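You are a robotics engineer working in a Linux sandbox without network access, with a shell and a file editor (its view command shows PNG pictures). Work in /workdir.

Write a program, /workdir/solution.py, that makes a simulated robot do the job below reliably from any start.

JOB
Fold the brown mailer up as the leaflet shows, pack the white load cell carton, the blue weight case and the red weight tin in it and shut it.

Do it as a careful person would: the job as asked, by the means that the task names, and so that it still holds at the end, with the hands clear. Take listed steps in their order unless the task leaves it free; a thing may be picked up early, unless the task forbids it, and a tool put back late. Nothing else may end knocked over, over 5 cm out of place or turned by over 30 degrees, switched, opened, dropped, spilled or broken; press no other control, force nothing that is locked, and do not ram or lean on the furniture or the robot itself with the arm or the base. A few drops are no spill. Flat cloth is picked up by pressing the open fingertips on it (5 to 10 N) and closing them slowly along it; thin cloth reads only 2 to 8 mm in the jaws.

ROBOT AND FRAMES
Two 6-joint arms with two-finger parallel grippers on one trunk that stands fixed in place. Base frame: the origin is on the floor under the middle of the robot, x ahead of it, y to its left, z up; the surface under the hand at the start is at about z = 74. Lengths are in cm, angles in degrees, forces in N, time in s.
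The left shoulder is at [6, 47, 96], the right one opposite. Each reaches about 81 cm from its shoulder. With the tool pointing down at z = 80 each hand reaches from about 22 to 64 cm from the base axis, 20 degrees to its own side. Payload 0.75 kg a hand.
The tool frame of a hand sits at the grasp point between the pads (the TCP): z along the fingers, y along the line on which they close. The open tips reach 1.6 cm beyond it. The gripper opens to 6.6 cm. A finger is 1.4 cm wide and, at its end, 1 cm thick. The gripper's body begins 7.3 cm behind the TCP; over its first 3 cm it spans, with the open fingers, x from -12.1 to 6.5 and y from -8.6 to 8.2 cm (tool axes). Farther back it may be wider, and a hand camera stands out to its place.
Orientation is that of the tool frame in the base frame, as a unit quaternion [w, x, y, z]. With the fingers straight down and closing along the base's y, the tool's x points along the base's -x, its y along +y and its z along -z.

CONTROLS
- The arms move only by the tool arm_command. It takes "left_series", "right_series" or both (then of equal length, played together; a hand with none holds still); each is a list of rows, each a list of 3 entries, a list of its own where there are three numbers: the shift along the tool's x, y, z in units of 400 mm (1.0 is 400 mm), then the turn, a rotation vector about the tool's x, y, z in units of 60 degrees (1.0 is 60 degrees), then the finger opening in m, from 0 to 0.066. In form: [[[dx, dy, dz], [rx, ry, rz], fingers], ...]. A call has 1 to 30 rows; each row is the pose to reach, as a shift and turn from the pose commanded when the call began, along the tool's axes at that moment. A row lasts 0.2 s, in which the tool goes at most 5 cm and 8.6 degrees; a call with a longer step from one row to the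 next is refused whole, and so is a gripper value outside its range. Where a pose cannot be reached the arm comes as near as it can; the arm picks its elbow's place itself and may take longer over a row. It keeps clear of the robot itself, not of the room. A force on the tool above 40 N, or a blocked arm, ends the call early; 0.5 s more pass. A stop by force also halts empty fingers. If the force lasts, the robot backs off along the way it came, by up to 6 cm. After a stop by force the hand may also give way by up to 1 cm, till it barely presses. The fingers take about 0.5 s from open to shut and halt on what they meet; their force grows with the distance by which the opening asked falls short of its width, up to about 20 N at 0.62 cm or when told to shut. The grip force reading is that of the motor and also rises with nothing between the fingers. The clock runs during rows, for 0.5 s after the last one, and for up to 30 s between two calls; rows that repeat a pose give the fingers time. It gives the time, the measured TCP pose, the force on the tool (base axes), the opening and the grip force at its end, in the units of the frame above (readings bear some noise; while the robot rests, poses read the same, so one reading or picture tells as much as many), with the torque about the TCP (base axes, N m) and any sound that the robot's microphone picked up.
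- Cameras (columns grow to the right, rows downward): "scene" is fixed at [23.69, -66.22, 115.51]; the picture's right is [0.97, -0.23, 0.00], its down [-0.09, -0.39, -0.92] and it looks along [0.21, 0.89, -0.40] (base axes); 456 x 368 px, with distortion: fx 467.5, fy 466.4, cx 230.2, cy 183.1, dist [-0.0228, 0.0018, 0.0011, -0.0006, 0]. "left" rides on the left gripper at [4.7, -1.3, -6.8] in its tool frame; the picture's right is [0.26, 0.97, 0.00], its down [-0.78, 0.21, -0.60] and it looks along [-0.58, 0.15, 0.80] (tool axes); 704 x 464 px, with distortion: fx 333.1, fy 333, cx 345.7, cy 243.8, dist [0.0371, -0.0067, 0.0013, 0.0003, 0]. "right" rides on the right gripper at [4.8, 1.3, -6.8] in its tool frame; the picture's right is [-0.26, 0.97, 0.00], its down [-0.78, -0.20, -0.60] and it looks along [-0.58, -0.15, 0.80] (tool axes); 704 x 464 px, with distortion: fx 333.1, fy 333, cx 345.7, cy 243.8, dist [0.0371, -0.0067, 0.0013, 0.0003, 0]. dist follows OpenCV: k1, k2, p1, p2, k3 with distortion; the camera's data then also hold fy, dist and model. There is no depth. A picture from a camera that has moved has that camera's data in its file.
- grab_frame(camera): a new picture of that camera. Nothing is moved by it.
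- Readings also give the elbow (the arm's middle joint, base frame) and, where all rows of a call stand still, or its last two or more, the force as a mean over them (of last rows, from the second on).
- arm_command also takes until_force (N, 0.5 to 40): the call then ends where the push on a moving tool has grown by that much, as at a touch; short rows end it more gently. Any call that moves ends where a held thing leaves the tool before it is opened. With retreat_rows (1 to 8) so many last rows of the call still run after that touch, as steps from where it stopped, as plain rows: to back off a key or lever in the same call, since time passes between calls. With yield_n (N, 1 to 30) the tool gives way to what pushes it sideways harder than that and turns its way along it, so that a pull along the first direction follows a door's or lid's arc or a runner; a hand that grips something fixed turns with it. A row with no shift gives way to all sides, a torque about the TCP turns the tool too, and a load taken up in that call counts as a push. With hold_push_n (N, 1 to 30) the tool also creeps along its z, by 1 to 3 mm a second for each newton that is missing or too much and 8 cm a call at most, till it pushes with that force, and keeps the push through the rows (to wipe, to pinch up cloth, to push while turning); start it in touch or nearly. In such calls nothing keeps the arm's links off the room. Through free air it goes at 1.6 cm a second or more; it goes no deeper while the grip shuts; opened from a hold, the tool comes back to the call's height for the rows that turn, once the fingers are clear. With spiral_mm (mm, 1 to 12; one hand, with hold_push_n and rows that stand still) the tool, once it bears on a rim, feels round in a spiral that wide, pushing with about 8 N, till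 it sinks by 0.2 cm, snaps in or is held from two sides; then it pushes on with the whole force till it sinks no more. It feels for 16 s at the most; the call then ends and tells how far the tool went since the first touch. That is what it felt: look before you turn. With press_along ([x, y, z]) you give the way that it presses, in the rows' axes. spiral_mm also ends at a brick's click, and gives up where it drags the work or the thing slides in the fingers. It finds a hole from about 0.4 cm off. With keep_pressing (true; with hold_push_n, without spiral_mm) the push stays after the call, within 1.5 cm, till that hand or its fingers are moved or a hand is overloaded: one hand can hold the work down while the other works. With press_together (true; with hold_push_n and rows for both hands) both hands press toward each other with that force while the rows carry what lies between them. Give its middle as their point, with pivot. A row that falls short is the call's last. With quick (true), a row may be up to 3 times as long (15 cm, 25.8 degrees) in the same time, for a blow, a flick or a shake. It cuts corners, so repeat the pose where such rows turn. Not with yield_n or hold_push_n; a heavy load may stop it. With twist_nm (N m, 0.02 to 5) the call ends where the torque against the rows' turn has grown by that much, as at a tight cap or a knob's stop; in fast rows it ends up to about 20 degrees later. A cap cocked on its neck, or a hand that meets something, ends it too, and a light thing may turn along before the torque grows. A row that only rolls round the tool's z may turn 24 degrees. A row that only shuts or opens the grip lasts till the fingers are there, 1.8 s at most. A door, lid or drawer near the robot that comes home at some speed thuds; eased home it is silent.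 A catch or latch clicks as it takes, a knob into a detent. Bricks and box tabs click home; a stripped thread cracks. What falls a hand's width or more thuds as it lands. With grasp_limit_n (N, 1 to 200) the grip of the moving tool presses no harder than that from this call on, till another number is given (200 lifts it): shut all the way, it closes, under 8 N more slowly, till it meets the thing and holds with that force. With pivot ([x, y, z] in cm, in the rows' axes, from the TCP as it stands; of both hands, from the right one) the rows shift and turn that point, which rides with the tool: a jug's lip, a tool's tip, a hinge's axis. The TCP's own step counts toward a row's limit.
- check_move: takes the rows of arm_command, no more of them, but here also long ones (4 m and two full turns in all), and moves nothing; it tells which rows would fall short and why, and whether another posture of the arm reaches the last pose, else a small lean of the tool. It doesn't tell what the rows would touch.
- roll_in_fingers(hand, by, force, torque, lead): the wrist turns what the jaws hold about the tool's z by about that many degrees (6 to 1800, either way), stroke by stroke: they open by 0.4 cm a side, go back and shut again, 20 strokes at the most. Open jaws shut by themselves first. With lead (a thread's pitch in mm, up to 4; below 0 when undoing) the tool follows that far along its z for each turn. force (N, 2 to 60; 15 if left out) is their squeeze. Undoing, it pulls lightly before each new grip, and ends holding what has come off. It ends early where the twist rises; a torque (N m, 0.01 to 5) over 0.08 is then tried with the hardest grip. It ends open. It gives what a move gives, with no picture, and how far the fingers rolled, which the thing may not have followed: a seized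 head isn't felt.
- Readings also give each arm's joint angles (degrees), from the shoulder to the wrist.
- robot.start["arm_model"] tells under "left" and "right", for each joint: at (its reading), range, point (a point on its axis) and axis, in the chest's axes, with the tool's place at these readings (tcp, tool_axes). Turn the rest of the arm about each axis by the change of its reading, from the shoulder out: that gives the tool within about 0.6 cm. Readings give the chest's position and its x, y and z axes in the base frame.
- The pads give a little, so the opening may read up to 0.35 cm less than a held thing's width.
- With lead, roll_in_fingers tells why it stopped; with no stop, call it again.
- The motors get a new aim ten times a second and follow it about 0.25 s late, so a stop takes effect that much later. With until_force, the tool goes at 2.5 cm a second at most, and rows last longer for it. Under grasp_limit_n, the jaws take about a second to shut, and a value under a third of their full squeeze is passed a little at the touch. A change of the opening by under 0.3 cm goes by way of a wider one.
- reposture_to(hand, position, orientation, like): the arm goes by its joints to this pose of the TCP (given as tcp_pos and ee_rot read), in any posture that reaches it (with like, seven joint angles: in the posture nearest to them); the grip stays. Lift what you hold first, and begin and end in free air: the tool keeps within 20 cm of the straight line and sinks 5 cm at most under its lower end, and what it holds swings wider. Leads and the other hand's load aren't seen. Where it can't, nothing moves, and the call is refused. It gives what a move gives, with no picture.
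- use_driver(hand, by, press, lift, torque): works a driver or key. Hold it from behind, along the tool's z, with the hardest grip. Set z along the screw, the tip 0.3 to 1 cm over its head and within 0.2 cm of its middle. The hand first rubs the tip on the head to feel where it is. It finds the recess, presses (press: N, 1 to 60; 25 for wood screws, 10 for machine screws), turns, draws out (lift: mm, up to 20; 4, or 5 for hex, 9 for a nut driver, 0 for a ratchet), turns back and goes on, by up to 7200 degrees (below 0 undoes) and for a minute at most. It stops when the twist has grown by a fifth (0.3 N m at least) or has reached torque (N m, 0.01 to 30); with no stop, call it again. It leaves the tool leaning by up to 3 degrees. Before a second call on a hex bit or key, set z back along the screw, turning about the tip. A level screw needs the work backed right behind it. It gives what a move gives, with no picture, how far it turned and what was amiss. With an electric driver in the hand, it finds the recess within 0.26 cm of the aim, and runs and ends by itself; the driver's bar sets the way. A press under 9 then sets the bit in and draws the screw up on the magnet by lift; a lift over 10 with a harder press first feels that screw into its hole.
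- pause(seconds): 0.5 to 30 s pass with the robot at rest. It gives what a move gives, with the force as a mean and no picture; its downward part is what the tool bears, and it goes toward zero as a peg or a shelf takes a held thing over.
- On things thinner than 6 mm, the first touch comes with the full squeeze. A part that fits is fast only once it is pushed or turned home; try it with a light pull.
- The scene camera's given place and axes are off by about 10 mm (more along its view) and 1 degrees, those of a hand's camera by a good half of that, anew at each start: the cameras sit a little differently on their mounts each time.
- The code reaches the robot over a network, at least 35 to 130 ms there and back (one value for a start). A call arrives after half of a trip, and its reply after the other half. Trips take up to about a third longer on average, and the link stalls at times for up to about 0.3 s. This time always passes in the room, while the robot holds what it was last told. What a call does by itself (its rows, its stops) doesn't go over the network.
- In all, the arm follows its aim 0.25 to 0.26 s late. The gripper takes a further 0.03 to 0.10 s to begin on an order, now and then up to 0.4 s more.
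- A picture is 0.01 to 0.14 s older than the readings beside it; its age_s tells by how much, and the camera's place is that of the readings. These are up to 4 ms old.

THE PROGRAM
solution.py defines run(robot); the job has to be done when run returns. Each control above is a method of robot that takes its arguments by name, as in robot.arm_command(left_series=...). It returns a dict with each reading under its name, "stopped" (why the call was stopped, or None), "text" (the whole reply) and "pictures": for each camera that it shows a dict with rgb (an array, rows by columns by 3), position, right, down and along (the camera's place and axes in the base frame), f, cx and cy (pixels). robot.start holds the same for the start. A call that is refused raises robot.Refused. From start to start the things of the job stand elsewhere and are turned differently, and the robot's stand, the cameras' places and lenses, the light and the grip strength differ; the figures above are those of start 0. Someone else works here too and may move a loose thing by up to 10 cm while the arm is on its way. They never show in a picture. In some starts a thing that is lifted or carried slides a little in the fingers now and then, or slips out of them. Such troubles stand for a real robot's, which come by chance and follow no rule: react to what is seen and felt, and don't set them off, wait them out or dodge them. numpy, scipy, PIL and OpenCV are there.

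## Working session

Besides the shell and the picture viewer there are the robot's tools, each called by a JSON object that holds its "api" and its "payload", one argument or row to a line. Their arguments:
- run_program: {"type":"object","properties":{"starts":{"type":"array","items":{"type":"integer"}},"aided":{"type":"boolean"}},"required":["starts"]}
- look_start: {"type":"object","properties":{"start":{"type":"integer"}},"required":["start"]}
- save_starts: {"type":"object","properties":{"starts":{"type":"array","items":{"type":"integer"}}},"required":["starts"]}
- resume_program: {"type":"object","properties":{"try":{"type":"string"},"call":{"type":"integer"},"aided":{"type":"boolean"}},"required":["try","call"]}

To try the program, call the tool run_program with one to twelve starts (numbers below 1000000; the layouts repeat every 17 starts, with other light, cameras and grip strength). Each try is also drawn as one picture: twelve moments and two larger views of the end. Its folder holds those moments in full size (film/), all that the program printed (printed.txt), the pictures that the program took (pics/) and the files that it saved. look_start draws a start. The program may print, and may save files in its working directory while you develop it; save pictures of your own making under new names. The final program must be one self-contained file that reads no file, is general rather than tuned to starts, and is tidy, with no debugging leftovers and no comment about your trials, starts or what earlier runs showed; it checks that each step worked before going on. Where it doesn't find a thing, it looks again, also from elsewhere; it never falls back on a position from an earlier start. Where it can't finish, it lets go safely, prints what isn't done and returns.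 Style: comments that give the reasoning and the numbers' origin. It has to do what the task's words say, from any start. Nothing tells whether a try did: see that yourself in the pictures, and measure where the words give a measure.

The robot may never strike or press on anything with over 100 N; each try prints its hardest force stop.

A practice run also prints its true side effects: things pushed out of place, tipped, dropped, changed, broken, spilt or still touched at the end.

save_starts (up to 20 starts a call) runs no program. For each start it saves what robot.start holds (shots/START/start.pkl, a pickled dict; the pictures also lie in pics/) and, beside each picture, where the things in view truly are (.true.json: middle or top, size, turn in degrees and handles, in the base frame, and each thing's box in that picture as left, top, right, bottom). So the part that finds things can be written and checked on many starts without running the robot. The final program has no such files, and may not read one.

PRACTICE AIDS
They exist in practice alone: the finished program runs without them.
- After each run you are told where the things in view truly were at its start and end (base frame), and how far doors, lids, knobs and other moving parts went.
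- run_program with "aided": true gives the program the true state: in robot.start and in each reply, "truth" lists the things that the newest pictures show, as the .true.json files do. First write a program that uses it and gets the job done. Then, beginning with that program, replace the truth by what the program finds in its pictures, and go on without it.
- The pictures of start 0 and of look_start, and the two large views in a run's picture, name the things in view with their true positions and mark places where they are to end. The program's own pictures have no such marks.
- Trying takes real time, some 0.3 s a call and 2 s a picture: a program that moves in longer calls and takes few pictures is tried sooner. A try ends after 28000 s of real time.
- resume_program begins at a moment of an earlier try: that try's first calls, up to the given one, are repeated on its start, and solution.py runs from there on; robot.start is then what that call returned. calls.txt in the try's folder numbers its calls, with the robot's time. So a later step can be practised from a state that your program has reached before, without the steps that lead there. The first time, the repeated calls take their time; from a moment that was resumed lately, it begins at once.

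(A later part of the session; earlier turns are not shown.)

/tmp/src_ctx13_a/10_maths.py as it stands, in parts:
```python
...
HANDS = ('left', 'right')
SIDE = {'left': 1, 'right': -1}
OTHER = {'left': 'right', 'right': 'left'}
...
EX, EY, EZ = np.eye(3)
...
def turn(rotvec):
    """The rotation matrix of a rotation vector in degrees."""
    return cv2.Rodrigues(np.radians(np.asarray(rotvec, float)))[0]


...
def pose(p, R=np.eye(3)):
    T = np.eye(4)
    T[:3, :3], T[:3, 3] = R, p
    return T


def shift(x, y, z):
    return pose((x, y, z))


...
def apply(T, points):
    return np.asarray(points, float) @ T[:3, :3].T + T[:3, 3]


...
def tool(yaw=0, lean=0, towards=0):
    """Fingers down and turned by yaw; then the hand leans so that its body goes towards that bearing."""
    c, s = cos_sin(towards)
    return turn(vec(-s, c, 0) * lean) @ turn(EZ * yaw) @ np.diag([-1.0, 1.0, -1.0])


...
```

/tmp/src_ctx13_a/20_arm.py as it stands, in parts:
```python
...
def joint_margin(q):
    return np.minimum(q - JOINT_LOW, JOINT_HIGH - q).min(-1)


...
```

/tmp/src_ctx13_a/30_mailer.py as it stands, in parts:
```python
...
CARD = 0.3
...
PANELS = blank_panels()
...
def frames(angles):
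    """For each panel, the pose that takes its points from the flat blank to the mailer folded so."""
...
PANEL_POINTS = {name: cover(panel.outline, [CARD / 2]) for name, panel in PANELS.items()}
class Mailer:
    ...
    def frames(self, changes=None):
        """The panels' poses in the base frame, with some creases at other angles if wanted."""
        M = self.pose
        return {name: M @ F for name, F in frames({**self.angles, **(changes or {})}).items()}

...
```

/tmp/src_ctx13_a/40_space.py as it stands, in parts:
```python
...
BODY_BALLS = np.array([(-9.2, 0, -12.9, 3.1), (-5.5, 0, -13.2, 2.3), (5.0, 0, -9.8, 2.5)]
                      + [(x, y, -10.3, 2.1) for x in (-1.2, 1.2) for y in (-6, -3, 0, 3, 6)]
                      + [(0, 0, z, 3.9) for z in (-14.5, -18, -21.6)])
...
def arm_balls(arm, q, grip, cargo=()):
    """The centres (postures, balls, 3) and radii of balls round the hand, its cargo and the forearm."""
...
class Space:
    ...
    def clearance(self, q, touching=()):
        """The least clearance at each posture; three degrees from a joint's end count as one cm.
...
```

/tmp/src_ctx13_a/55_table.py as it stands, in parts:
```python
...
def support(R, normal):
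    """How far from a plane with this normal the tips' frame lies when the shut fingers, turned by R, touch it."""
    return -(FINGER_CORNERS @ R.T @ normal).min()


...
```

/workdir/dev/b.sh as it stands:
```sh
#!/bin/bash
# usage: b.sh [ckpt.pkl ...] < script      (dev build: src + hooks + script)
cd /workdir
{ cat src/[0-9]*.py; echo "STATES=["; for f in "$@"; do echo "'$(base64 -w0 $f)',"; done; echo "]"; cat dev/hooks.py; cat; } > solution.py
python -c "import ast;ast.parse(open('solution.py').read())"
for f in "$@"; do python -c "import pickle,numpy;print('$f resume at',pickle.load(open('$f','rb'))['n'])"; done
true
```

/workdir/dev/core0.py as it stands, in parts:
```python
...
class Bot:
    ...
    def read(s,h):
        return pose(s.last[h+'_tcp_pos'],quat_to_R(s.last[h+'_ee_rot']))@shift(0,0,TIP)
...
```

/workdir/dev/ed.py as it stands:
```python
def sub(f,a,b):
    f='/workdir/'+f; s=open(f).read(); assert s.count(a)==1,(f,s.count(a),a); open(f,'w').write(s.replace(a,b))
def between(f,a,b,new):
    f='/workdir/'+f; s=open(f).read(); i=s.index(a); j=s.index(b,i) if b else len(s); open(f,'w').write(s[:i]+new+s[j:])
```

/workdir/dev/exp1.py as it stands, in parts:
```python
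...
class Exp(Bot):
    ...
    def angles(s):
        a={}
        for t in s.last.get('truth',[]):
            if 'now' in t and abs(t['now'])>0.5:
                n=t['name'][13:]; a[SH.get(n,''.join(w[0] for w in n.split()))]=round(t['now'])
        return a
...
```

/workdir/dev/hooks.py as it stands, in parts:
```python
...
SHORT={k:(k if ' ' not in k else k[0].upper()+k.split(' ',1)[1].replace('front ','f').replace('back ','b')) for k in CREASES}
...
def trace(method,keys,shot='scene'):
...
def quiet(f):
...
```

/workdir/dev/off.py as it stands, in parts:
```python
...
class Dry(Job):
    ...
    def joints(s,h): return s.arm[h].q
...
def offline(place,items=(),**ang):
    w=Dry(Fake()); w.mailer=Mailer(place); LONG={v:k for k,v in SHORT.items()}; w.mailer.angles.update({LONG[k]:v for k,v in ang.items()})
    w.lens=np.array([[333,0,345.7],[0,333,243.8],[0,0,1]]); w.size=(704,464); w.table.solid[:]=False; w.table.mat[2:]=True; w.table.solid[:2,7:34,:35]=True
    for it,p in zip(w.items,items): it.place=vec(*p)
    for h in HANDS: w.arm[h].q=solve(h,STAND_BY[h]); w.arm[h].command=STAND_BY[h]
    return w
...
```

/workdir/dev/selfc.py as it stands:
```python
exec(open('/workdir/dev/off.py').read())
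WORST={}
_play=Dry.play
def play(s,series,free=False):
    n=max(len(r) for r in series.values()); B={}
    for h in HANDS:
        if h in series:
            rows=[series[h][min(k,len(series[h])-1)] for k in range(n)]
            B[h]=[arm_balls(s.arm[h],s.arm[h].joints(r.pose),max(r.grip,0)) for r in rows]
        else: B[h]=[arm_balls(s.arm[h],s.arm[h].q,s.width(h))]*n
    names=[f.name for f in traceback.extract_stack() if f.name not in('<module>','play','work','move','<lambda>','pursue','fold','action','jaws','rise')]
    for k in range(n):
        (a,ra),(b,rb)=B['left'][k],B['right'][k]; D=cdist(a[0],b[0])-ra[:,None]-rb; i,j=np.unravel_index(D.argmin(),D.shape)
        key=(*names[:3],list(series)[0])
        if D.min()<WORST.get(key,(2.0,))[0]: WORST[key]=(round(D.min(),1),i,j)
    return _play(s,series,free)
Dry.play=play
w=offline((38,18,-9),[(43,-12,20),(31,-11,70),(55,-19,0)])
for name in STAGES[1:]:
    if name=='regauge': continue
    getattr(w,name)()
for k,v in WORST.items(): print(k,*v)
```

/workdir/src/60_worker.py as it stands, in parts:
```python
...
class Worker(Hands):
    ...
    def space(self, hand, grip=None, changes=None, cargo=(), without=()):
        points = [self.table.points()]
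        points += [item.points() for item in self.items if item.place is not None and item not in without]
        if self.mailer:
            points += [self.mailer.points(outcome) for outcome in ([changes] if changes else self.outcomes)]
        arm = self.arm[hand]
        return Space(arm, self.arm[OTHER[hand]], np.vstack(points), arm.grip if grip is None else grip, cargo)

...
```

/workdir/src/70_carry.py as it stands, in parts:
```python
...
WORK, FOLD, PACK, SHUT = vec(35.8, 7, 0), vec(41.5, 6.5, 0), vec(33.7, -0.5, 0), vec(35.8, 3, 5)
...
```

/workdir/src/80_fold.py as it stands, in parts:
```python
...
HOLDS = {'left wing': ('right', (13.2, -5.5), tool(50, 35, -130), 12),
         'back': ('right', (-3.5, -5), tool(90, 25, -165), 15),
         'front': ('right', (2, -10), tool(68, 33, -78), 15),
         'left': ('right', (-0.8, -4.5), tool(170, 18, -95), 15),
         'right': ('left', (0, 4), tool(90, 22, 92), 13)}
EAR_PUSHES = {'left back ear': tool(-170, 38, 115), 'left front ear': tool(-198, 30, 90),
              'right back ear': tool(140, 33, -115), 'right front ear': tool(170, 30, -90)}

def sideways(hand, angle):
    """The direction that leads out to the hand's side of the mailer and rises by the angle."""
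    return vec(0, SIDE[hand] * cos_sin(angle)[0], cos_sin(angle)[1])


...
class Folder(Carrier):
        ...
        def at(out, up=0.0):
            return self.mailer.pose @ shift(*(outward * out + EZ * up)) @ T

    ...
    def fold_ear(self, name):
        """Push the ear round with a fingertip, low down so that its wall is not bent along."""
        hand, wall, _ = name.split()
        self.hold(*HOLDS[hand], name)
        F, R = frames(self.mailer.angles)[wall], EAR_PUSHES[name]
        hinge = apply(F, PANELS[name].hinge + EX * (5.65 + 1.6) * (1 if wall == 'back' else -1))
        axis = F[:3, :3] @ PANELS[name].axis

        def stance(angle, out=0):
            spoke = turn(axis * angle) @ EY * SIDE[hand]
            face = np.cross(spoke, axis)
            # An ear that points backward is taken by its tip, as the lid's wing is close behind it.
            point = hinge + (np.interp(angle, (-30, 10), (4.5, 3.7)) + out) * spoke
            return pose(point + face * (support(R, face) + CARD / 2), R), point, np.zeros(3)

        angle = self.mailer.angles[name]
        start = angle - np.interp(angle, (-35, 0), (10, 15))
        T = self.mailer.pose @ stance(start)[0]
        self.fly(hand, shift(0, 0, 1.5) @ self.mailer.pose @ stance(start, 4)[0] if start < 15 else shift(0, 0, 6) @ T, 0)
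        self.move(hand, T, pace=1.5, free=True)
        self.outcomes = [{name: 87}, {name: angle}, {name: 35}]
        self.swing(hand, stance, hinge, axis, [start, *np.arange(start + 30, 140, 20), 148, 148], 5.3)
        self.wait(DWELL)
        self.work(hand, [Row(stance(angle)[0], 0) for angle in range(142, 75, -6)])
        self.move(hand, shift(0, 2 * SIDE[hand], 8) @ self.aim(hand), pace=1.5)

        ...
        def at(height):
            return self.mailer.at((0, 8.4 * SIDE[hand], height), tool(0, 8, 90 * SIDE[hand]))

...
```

```bash
cd /workdir; cat > /tmp/e3.py <<'EOF'
exec(open('/workdir/dev/ed.py').read())
F='src/80_fold.py'
between(F,"EAR_PUSHES = {","\n\ndef sideways","""# The hand's turn as it begins and ends to push an ear: a back ear lies under the lid's wing, so it comes in flat.
EAR_PUSHES = {'left back ear': ((140, 50, 90), (190, 38, 115)), 'left front ear': ((162, 30, 90), (162, 30, 90)),
              'right back ear': ((110, 50, -90), (140, 33, -115)), 'right front ear': ((170, 30, -90), (170, 30, -90))}
""")
between(F,"        F, R = frames(self.mailer.angles)[wall], EAR_PUSHES[name]","        angle = self.mailer.angles[name]\n","""        F = frames(self.mailer.angles)[wall]
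        hinge = apply(F, PANELS[name].hinge + EX * (5.65 + 1.6) * (1 if wall == 'back' else -1))
        axis = F[:3, :3] @ PANELS[name].axis

        def stance(angle, out=0):
            R = tool(*(np.interp(angle, (-40, 25), pair) for pair in zip(*EAR_PUSHES[name])))
            spoke = turn(axis * angle) @ EY * SIDE[hand]
            face = np.cross(spoke, axis)
            point = hinge + (np.interp(angle, (-30, 10), (4.3, 3.7)) + out) * spoke
            return pose(point + face * (support(R, face) + CARD / 2), R), point, np.zeros(3)

""")
sub(F,"start = angle - np.interp(angle, (-35, 0), (10, 15))","start = angle - 14")
EOF
python /tmp/e3.py; cat > /tmp/t1.py <<'EOF'
exec(open('/workdir/dev/off.py').read())
for hand in HANDS:
  for ear,d in ((-44,(1,0,0)),(-44,(-1,0,5)),(-44,(1,1,-5)),(-25,(0,0,0))):
      s=SIDE[hand]
      w=offline(FOLD+d,front=85,back=84,lid=-47,**{hand[0].upper()+'bear':ear,hand[0].upper()+'wing':10*(s>0)})
      o=OTHER[hand]; sp_,R_=HOLDS[hand][1:3]; w.arm[o].q=w.arm[o].joints(w.mailer.at((*sp_,0.5),R_)); w.arm[o].grip=0
      name=hand+' back ear'; F=frames(w.mailer.angles)['back']
      hinge=apply(F,PANELS[name].hinge+EX*7.25); axis=F[:3,:3]@PANELS[name].axis
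      def stance(angle,out=0):
            R = tool(*(np.interp(angle, (-40, 25), pair) for pair in zip(*EAR_PUSHES[name])))
            spoke = turn(axis * angle) @ EY * SIDE[hand]
            face = np.cross(spoke, axis)
            point = hinge + (np.interp(angle, (-30, 10), (4.3, 3.7)) + out) * spoke
            return w.mailer.pose@pose(point + face * (support(R, face) + CARD / 2), R)
      sp=w.space(hand,0); Fs=w.mailer.frames()
      wt=cKDTree(np.vstack([apply(Fs[k],PANEL_POINTS[k]) for k in ('lid',hand+' wing','tuck','back')]))
      Ts=np.array([shift(0,0,1.5)@stance(ear-14,4),shift(0,0,.7)@stance(ear-14,2)]+[stance(a) for a in (ear-14,ear,-30,-15,0,15,30)])
      q=w.arm[hand].joints(Ts); c,r=arm_balls(w.arm[hand],q,0)
      print(hand,ear,d,'fly',sp.clearance(q[0]).round(1),'body',sp.clearance(q,('table','things')).round(1),'wing',(wt.query(c)[0]-r).min(1).round(1),'low',(c[...,2]-r-74)[:,:len(BODY_BALLS)].min().round(1),'tipz',(Ts[2,2,3]-74).round(2),joint_margin(q).min().round(0))
EOF
python /tmp/t1.py
```

```text
left -44 (1, 0, 0) fly [1.1] body [ 1.1  0.7 -0.1  1.1  1.6  2.1  2.7  3.3  3.7] wing [1.3 0.9 0.1 1.2 1.9 2.2 2.6 3.  3.4] low 1.6 tipz 1.22 14.0
left -44 (-1, 0, 5) fly [1.1] body [ 1.1  0.7 -0.1  1.1  1.6  2.1  2.7  3.3  3.4] wing [1.3 0.9 0.1 1.2 1.9 2.2 2.6 3.  3.4] low 1.6 tipz 1.22 10.0
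left -44 (1, 1, -5) fly [1.1] body [ 1.1  0.7 -0.1  1.1  1.6  2.1  2.7  3.3  3.7] wing [1.3 0.9 0.1 1.2 1.9 2.2 2.6 3.  3.4] low 1.6 tipz 1.22 10.0
left -25 (0, 0, 0) fly [1.6] body [2.6 2.  1.4 1.8 1.6 2.1 2.7 3.3 3.7] wing [3.9 2.7 1.5 1.9 1.9 2.2 2.6 3.  3.4] low 1.7 tipz 1.25 14.0
right -44 (1, 0, 0) fly [1.4] body [1.4 1.6 0.6 1.2 1.7 1.5 2.1 2.6 3.4] wing [2.2 1.2 0.8 1.1 1.3 1.7 2.2 2.8 3.3] low 1.4 tipz 1.22 4.0
right -44 (-1, 0, 5) fly [0.4] body [0.4 1.3 0.6 1.2 1.7 1.5 2.1 2.6 3.4] wing [2.2 1.2 0.8 1.1 1.3 1.7 2.2 2.8 3.3] low 1.4 tipz 1.22 1.0
right -44 (1, 1, -5) fly [1.6] body [2.3 1.6 0.6 1.2 1.7 1.5 2.1 2.6 2.9] wing [2.2 1.2 0.8 1.1 1.3 1.7 2.2 2.8 3.3] low 1.4 tipz 1.22 9.0
right -25 (0, 0, 0) fly [1.7] body [2.5 1.8 1.3 1.6 1.7 1.5 2.1 2.6 3.4] wing [3.9 2.6 1.2 1.4 1.3 1.7 2.2 2.8 3.3] low 1.6 tipz 1.29 12.0
```

```bash
cd /workdir; sed -i "s/((110, 50, -90), (140, 33, -115))/((106, 49, -97), (140, 33, -115))/; s/start = angle - 14/start = angle - 13/" src/80_fold.py; sed -i 's/ear-14/ear-13/g' /tmp/t1.py; python /tmp/t1.py | grep ^right; (python dev/lay17.py 0 1 2 3 4 5 6 7 8 > /tmp/l1.txt 2>&1 &  python dev/lay17.py 9 10 11 12 13 14 15 16 > /tmp/l2.txt 2>&1; wait); cat /tmp/l1.txt /tmp/l2.txt | cut -c1-420
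```

```text
right -44 (1, 0, 0) fly [1.6] body [2.5 1.6 0.4 1.4 1.7 1.6 2.2 2.6 3.4] wing [1.9 1.  0.4 0.7 1.2 1.7 2.1 2.8 3.3] low 1.7 tipz 1.21 9.0
right -44 (-1, 0, 5) fly [1.6] body [2.2 1.6 0.4 1.4 1.7 1.6 2.2 2.6 3.4] wing [1.9 1.  0.4 0.7 1.2 1.7 2.1 2.8 3.3] low 1.7 tipz 1.21 7.0
right -44 (1, 1, -5) fly [1.6] body [2.5 1.6 0.4 1.4 1.7 1.6 2.2 2.6 2.9] wing [1.9 1.  0.4 0.7 1.2 1.7 2.1 2.8 3.3] low 1.7 tipz 1.21 9.0
right -25 (0, 0, 0) fly [1.7] body [2.8 2.1 1.6 1.6 1.7 1.6 2.2 2.6 3.4] wing [3.7 2.3 1.  1.4 1.2 1.7 2.1 2.8 3.3] low 1.9 tipz 1.28 12.0
0 0 0 15 ; white r L0 w 3.4 [ 43.3 -12.3 -72. ] -> [ 44. -21.5] -150 ; blue r L0 w 4.4 [ 31.4 -10.7 151. ] -> [ 29. -18.5] 150 | ; white r L0 w 3.4 [ 44. -21.5 -150. ] -> [34.1 3. ] 180 ; blue r L6 w 5.6 [ 29. -18.5 150. ] -> [36.3 -3. ] -90 ; red r L0 w 4.4 [ 54.9 -19.4 167. ] -> [31.4 -3.2] -165 
1 0 0 18 ; white r L0 w 3.4 [ 30. -4.3 -142. ] -> [ 51.5 -20. ] 180 ; blue r L0 w 4.4 [ 40.8 -5.8 138. ] -> [ 29. -18.5] 150 ; red l L0 w 4.4 [ 45.9 5.7 113. ] -> [57.5 44.5] 150 | ; white r L0 w 3.4 [ 51.5 -20. 180. ] -> [34.1 3. ] 180 ; blue r L6 w 5.6 [ 29. -18.5 150. ] -> [36.3 -3. ] -90 ; red l L0 w 4.4 [ 57.5 44.5 150. ] -> [31.4 -3.2] 90 
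2 0 10 18 ; white l L24 skew 28 w 3.4 [ 57.3 8. -110. ] -> [59. 46.] -60 ; blue l L6 w 4.4 [28.6 -8.8 27. ] -> [30.5 55. ] 150 margin l 0.5 ['carry', 'pick', 'move'] margin l 0.5 ['pick', 'jaws', 'move'] margin l 1.4 ['carry', 'rise', 'move'] ; red l L6 w 4.4 [ 43.5 -1.4 -45. ] -> [50. 53.5] 30 | ; white l L6 w 3.4 [ 59. 46. -60.] -> [34.1 3. ] 180 ; blue l L0 w 5.6 [ 30.5 55. 150. ] -> [36.3 -3. ] 90 ; red l L0 w 4.
3 5 -8 25 ; white r L24 w 3.4 [ 55.8 -3.9 -131. ] -> [ 58. -24.5] -150 ; blue r L0 w 4.4 [ 42.9 -12.8 -116. ] -> [ 37. -23.] -120 tight fly l 0.9 tow | ; white r L12 w 3.4 [ 58. -24.5 -150. ] -> [34.1 3. ] 180 ; blue r L0 w 5.6 [ 37. -23. -120.] -> [36.3 -3. ] -90 ; red r L0 w 4.4 [ 50.7 -19.6 115. ] -> [31.4 -3.2] 135 
4 0 0 19 ; white r L6 w 3.4 [ 52.6 -9.3 161. ] -> [ 44. -21.5] 30 ; blue r L30 w 5.6 [61.7 -8.8 97. ] -> [ 59. -27.5] 90 | ; white r L0 w 3.4 [ 44. -21.5 30. ] -> [34.1 3. ] 0 ; blue r L6 w 5.6 [ 59. -27.5 90. ] -> [36.3 -3. ] 90 ; red r L0 w 4.4 [ 54.4 -17. -71. ] -> [31.4 -3.2] -60 
5 0 0 19 ; white r L0 w 3.4 [ 47. -15.4 141. ] -> [ 53. -20.] 150 ; blue r L6 w 5.6 [ 48.2 -4. 142. ] -> [ 33.5 -20. ] 0 ; red r L36 w 4.4 [ 59.6 -2.2 -97. ] -> [ 59. -29.] 150 | ; white r L0 w 3.4 [ 53. -20. 150.] -> [34.1 3. ] 180 ; blue r L6 w 5.6 [ 33.5 -20. 0. ] -> [36.3 -3. ] 90 ; red r L0 w 4.4 [ 59. -29. 150.] -> [31.4 -3.2] 180 
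6 5 5 16 ; white l L30 w 3.4 [ 38.4 -5.5 -169. ] -> [59.5 44.5] -150 ; red l L36 w 4.4 [47.7 -8.2 42. ] -> [56.5 52. ] 120 | ; white l L6 w 3.4 [ 59.5 44.5 -150. ] -> [34.1 3. ] 180 ; blue r L6 w 5.6 [ 56.5 -18.6 -163. ] -> [36.3 -3. ] -90 ; red l L0 w 4.4 [ 56.5 52. 120. ] -> [31.4 -3.2] 45 
7 0 0 18 ; white r L0 w 3.4 [ 52.7 -11.6 -56. ] -> [ 53. -17.] -90 ; blue r L6 w 4.4 [ 42.5 -13.5 -100. ] -> [ 44. -21.5] 180 ; red r L0 w 4.4 [ 32.3 -15.6 47. ] -> [ 32. -20.] 30 | ; white r L6 w 3.4 [ 53. -17. -90.] -> [34.1 3. ] 180 ; blue r L6 w 5.6 [ 44. -21.5 180. ] -> [36.3 -3. ] 90 ; red r L6 w 4.4 [ 32. -20. 30.] -> [31.4 -3.2] 0 
8 0 0 13 ; white r L12 w 3.4 [52. -7.1 78. ] -> [ 44. -21.5] -150 ; blue r L0 w 4.4 [ 37.6 -11. -64. ] -> [ 29. -18.5] -30 | ; white r L0 w 3.4 [ 44. -21.5 -150. ] -> [34.1 3. ] 180 ; blue r L6 w 5.6 [ 29. -18.5 -30. ] -> [36.3 -3. ] 90 ; red r L0 w 4.4 [ 53.2 -17.3 -48. ] -> [31.4 -3.2] -45 
9 0 0 15 ; white r L18 w 3.4 [ 56.6 -9. -165. ] -> [ 56. -20.] -90 ; blue r L0 w 4.4 [ 31.1 -8.8 108. ] -> [ 29. -18.5] 150 | ; white r L0 w 3.4 [ 56. -20. -90.] -> [34.1 3. ] 0 ; blue r L6 w 5.6 [ 29. -18.5 150. ] -> [36.3 -3. ] -90 ; red r L0 w 4.4 [ 48.3 -20.7 -133. ] -> [31.4 -3.2] -105 
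10 0 0 19 ; white r L12 w 3.4 [ 56.7 -13.1 -17. ] -> [ 56. -20.] 0 ; blue r L6 w 4.4 [ 43.9 -14.2 -169. ] -> [ 45.5 -21.5] 180 ; red r L0 w 4.4 [ 35.3 -10.7 -28. ] -> [ 33.5 -20. ] -60 | ; white r L0 w 3.4 [ 56. -20. 0.] -> [34.1 3. ] 0 ; blue r L6 w 5.6 [ 45.5 -21.5 -180. ] -> [36.3 -3. ] 90 ; red r L0 w 4.4 [ 33.5 -20. -60. ] -> [31.4 -3.2] 30 
11 0 10 20 ; white l L0 w 3.4 [32.6 1.2 22. ] -> [36.5 53.5] 90 ; blue l L12 w 4.4 [ 56.2 10.6 -21. ] -> [59. 52.] 30 ; red l L30 w 4.4 [ 43.2 -10.6 70. ] -> [50. 55.] 180 | ; white l L0 w 3.4 [36.5 53.5 90. ] -> [34.1 3. ] 0 ; blue l L12 w 5.6 [59. 52. 30.] -> [36.3 -3. ] 90 ; red l L0 w 4.4 [ 50. 55. -180.] -> [31.4 -3.2] 105 
12 0 0 24 ; white r L0 w 3.4 [47.3 -9.5 36. ] -> [ 50. -18.5] 60 ; blue r L6 w 5.6 [ 28.9 -9.1 147. ] -> [ 29. -18.5] 150 ; red r L0 w 4.4 [ 37. 0.9 -141. ] -> [ 57.5 -23. ] 180 | ; white r L18 w 3.4 [ 50. -18.5 60. ] -> [34.1 3. ] 0 ; blue r L6 w 5.6 [ 29. -18.5 150. ] -> [36.3 -3. ] -90 ; red r L0 w 4.4 [ 57.5 -23. -180. ] -> [31.4 -3.2] -150 
13 0 0 20 ; blue r L6 w 4.4 [ 35.6 -15.3 76. ] -> [ 45.5 -21.5] 0 ; red r L0 w 4.4 [42.3 -7.5 23. ] -> [ 32. -20.] 30 | ; white r L12 w 3.4 [ 53.3 -16.2 -30. ] -> [34.1 3. ] 180 ; blue r L6 w 5.6 [ 45.5 -21.5 0. ] -> [36.3 -3. ] -90 ; red r L6 w 4.4 [ 32. -20. 30.] -> [31.4 -3.2] 0 
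14 0 0 18 ; white l L42 w 3.4 [ 55.1 -3.9 -58. ] -> [59. 34.] -60 ; blue r L6 w 5.6 [ 28.2 -13.3 74. ] -> [ 29. -18.5] 150 ; red r L0 w 4.4 [ 47.9 -16.9 -40. ] -> [ 48.5 -20. ] -30 | ; white l L6 w 3.4 [ 59. 34. -60.] -> [34.1 3. ] 180 ; blue r L6 w 5.6 [ 29. -18.5 150. ] -> [36.3 -3. ] -90 ; red r L0 w 4.4 [ 48.5 -20. -30. ] -> [31.4 -3.2] 0 
15 0 0 14 ; white r L0 w 3.4 [ 45. -20.4 -95. ] -> [ 53. -18.5] -120 ; blue r L6 w 4.4 [ 35.8 -12.8 -155. ] -> [ 42.5 -21.5] 180 | ; white r L18 w 3.4 [ 53. -18.5 -120. ] -> [34.1 3. ] 180 ; blue r L6 w 5.6 [ 42.5 -21.5 -180. ] -> [36.3 -3. ] 90 ; red r L6 w 4.4 [ 28.2 -15.9 178. ] -> [31.4 -3.2] -120 
16 0 0 18 ; white r L24 skew 28 w 3.4 [ 58.6 -10.7 112. ] -> [ 54.5 -18.5] 90 ; blue r L0 w 5.6 [ 34.4 -8.9 -28. ] -> [ 29. -18.5] -30 ; red r L0 w 4.4 [ 42.5 -17.6 -76. ] -> [ 47. -21.5] -90 | ; white r L0 w 3.4 [ 54.5 -18.5 90. ] -> [34.1 3. ] 180 ; blue r L6 w 5.6 [ 29. -18.5 -30. ] -> [36.3 -3. ] 90 ; red r L0 w 4.4 [ 47. -21.5 -90. ] -> [31.4 -3.2] -30 
```

```bash
cd /workdir; timeout 200 python dev/selfc.py 2>&1 | grep -v carry | tail -12; dev/b.sh <<'EOF'
trace('fold_ear','Lbear Rbear Lfear Rfear back front Lwing Rwing lid'); trace('square_walls','back front Rbear Rfear'); trace('roll_side','Router Rtop Rinner Rfear Rbear Louter Ltop Linner Lfear Lbear front back',shot='scene'); trace('raise_back','back lid Lwing Lbear Rbear'); trace('shut','lid tuck back front'); trace('press_lid','lid tuck back'); trace('lower_wings','lid Lwing Rwing back'); run=quiet(whole)
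EOF
cat dev/lg.sh
```

```text
     tight fly left -0.7 raise_back
     tight fly right 0.4 fold_ear
     margin right 1.1 ['fly', 'fly', 'play']
     room right [5.9 6.4 5.4 5.9 5.2 3.5]
     room right [1.  1.3 1.7 1.2]
     room right [-1.6  0.3  1.9  1.7  1.1  0.5]
     room left [-1.8 -0.3  1.2  1.7  1.1  0.5]
     room left [1.2 2.3 2.7 2.7]
     room left [ 4.3 -0.8  4.2 -0.8  4.2 -0.8]
     room right [-1.5  4.3 -1.5  4.2 -1.5  4.2]
     room right [ 0.9  0.5  1.4  0.3 -0.9  1.4]
('front_wall', 'raise_front', 'lift_flap', 'left') 2.0 7 7
#!/bin/bash
# lg.sh run_dir from_stage   (condensed log)
awk -v s="CKPT $2" 'f||s=="CKPT "{print} index($0,s)==1{f=1}' runs/$1/log.txt | grep -v "^   touch" | sed 's/\[0.1 0.1 0.[12]\] //; s/  */ /g; s/While trying to/!/' | cut -c1-${3:-140} | grep -v "^ *File\|^ *~\|^ *\^\|Traceback\|^ lambda\|^ self\|^ raise\|^ getattr\|^$"
```

```bash
cd /workdir; cat > /tmp/t1.py <<'EOF'
exec(open('/workdir/dev/off.py').read())
import sys
for name in EAR_PUSHES:
  hand,wall,_=name.split()
  for d in ((0,0,0),(1.2,0,7),(-1,-1,-6),(-1,1,6)):
      s=SIDE[hand]; ear=-44 if wall=='back' else -12
      w=offline(FOLD+d,front=87,back=84,lid=-47,**{SHORT[name]:ear})
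      o=OTHER[hand]; sp_,R_=HOLDS[hand][1:3]; w.arm[o].q=w.arm[o].joints(w.mailer.at((*sp_,0.5),R_)); w.arm[o].grip=0
      F=frames(w.mailer.angles)[wall]
      hinge=apply(F,PANELS[name].hinge+EX*7.25*(1 if wall=='back' else -1)); axis=F[:3,:3]@PANELS[name].axis
      def stance(angle,out=0):
            R = tool(*(np.interp(angle, (-40, 25), pair) for pair in zip(*EAR_PUSHES[name])))
            spoke = turn(axis * angle) @ EY * SIDE[hand]
            face = np.cross(spoke, axis)
            point = hinge + (np.interp(angle, (-30, 10), (4.3, 3.7)) + out) * spoke
            return w.mailer.pose@pose(point + face * (support(R, face) + CARD / 2), R)
      Ts=np.array([shift(0,0,1.5)@stance(ear-13,4)]+[stance(a) for a in (ear-13,15,60,100,148)]+[shift(0,2*s,8)@stance(78)])
      q=w.arm[hand].joints(Ts); print(name,d,joint_margin(q).round(0),q[joint_margin(q).argmin()].round(0))
EOF
python /tmp/t1.py; grep -n "RANGE\|LIMITS" src/10_maths.py src/20_arm.py | head; grep -n -A12 "def joint_margin" src/*.py
```

```text
left back ear (0, 0, 0) [16. 19. 18. 12. 10.  8. 11.] [ -34.   35.  109.  -82.   18. -148.]
left back ear (1.2, 0, 7) [20. 22. 14.  8.  5.  3.  6.] [ -36.   34.  110.  -91.   13. -146.]
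left back ear (-1, -1, -6) [12. 15. 22. 16. 13. 12. 13.] [ -17.   58.   65.  -59.   62. -119.]
left back ear (-1, 1, 6) [23. 24. 15.  9.  6.  4. 10.] [ -36.   32.  115. -102.   14. -134.]
left front ear (0, 0, 0) [17. 16. 19. 22. 22. 20. 16.] [ -35.   24.  128.  -70.   26. -133.]
left front ear (1.2, 0, 7) [12. 11. 14. 17. 18. 15. 10.] [ -29.   17.  116.  -43.   36. -165.]
left front ear (-1, -1, -6) [21. 19. 23. 26. 26. 22. 19.] [ -28.   20.  110.  -41.   45. -156.]
left front ear (-1, 1, 6) [12. 11. 14. 16. 17. 15. 13.] [ -39.   22.  133.  -84.   21. -127.]
right back ear (0, 0, 0) [10. 12. 13. 10.  9. 13. 17.] [  46.   42.   89.   32.   19. -121.]
right back ear (1.2, 0, 7) [-3.  3. 20. 18. 17. 20. 25.] [  28.   73.   33.   51.   58. -107.]
right back ear (-1, -1, -6) [18. 19.  6.  3.  3.  7. 12.] [  45.   37.  100.   35.   13. -121.]
right back ear (-1, 1, 6) [ 4.  8. 19. 14. 14. 17. 22.] [  30.   66.   48.   56.   51. -112.]
right front ear (0, 0, 0) [ 2. 10.  9. 14. 20. 24. 24.] [  49.   27.  116.   58.   23. -173.]
right front ear (1.2, 0, 7) [-3.  3.  4.  9. 14. 19. 17.] [  43.   30.  111.   52.   31. -178.]
right front ear (-1, -1, -6) [ 5.  8. 11. 15. 17. 18. 24.] [  53.   25.  121.   64.   16. -170.]
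right front ear (-1, 1, 6) [-1.  5.  6. 11. 16. 22. 19.] [  47.   29.  113.   54.   28. -176.]
src/20_arm.py:63:def joint_margin(q):
src/20_arm.py-64-    return np.minimum(q - JOINT_LOW, JOINT_HIGH - q).min(-1)
src/20_arm.py-65-
src/20_arm.py-66-
src/20_arm.py-67-def joint_torques(L, point, force):
src/20_arm.py-68-    return (np.cross(point - L.origins, force) * L.axes).sum(-1) / 100
src/20_arm.py-69-
src/20_arm.py-70-
src/20_arm.py-71-class Arm:
src/20_arm.py-72-    """One arm: what has been learnt about its errors, and where it was last sent."""
src/20_arm.py-73-
src/20_arm.py-74-    def __init__(self, hand, reading):
src/20_arm.py-75-        self.hand = hand
```

```bash
cd /workdir; sed -i "s/((106, 49, -97), (140, 33, -115))/((104, 49, -104), (140, 33, -115))/; s/((170, 30, -90), (170, 30, -90))/((156, 30, -90), (164, 30, -90))/; s/stance(start, 4)\[0\] if/stance(start, 3)[0] if/" src/80_fold.py; sed -i 's/stance(ear-13,4)/stance(ear-13,3)/' /tmp/t1.py; python /tmp/t1.py | grep ^right; timeout 200 python dev/selfc.py 2>&1 | grep -v "carry\|room" | tail -12
```

```text
right back ear (0, 0, 0) [14. 15. 13. 10.  9. 13. 17.] [  46.   42.   89.   32.   19. -121.]
right back ear (1.2, 0, 7) [ 5.  7. 20. 18. 17. 20. 25.] [  30.   65.   49.   56.   46. -114.]
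right back ear (-1, -1, -6) [18. 15.  5.  3.  3.  7. 12.] [  45.   37.  100.   35.   13. -121.]
right back ear (-1, 1, 6) [ 9. 11. 18. 14. 14. 17. 22.] [  32.   61.   59.   60.   41. -118.]
right front ear (0, 0, 0) [14. 14. 16. 20. 24. 24. 30.] [  49.   29.  114.   55.   24. -158.]
right front ear (1.2, 0, 7) [12. 16. 11. 15. 20. 22. 23.] [  42.   39.   97.   45.   35. -164.]
right front ear (-1, -1, -6) [ 7.  8. 11. 15. 17. 18. 24.] [  53.   26.  119.   61.   17. -154.]
right front ear (-1, 1, 6) [13. 18. 13. 17. 22. 23. 25.] [  45.   37.  100.   47.   32. -162.]
     tight fly left -0.7 raise_back
('front_wall', 'raise_front', 'lift_flap', 'left') 2.0 7 7
```

```bash
cd /workdir; dev/b.sh <<'EOF'
trace('fold_ear','Lbear Rbear Lfear Rfear back front Lwing Rwing lid'); trace('square_walls','back front Rbear Rfear'); trace('raise_back','back lid Lwing Lbear Rbear'); trace('shut','lid tuck back front'); trace('press_lid','lid tuck back'); trace('lower_wings','lid Lwing Rwing back'); trace('raise_side','Router Rtop Rinner Rfear Rbear Louter Ltop Linner Lfear Lbear front back');  trace('latch','Router Rtop Rinner Rfear Rbear Louter Ltop Linner Lfear Lbear front back'); run=quiet(whole)
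EOF
```

```text
(no output)
```

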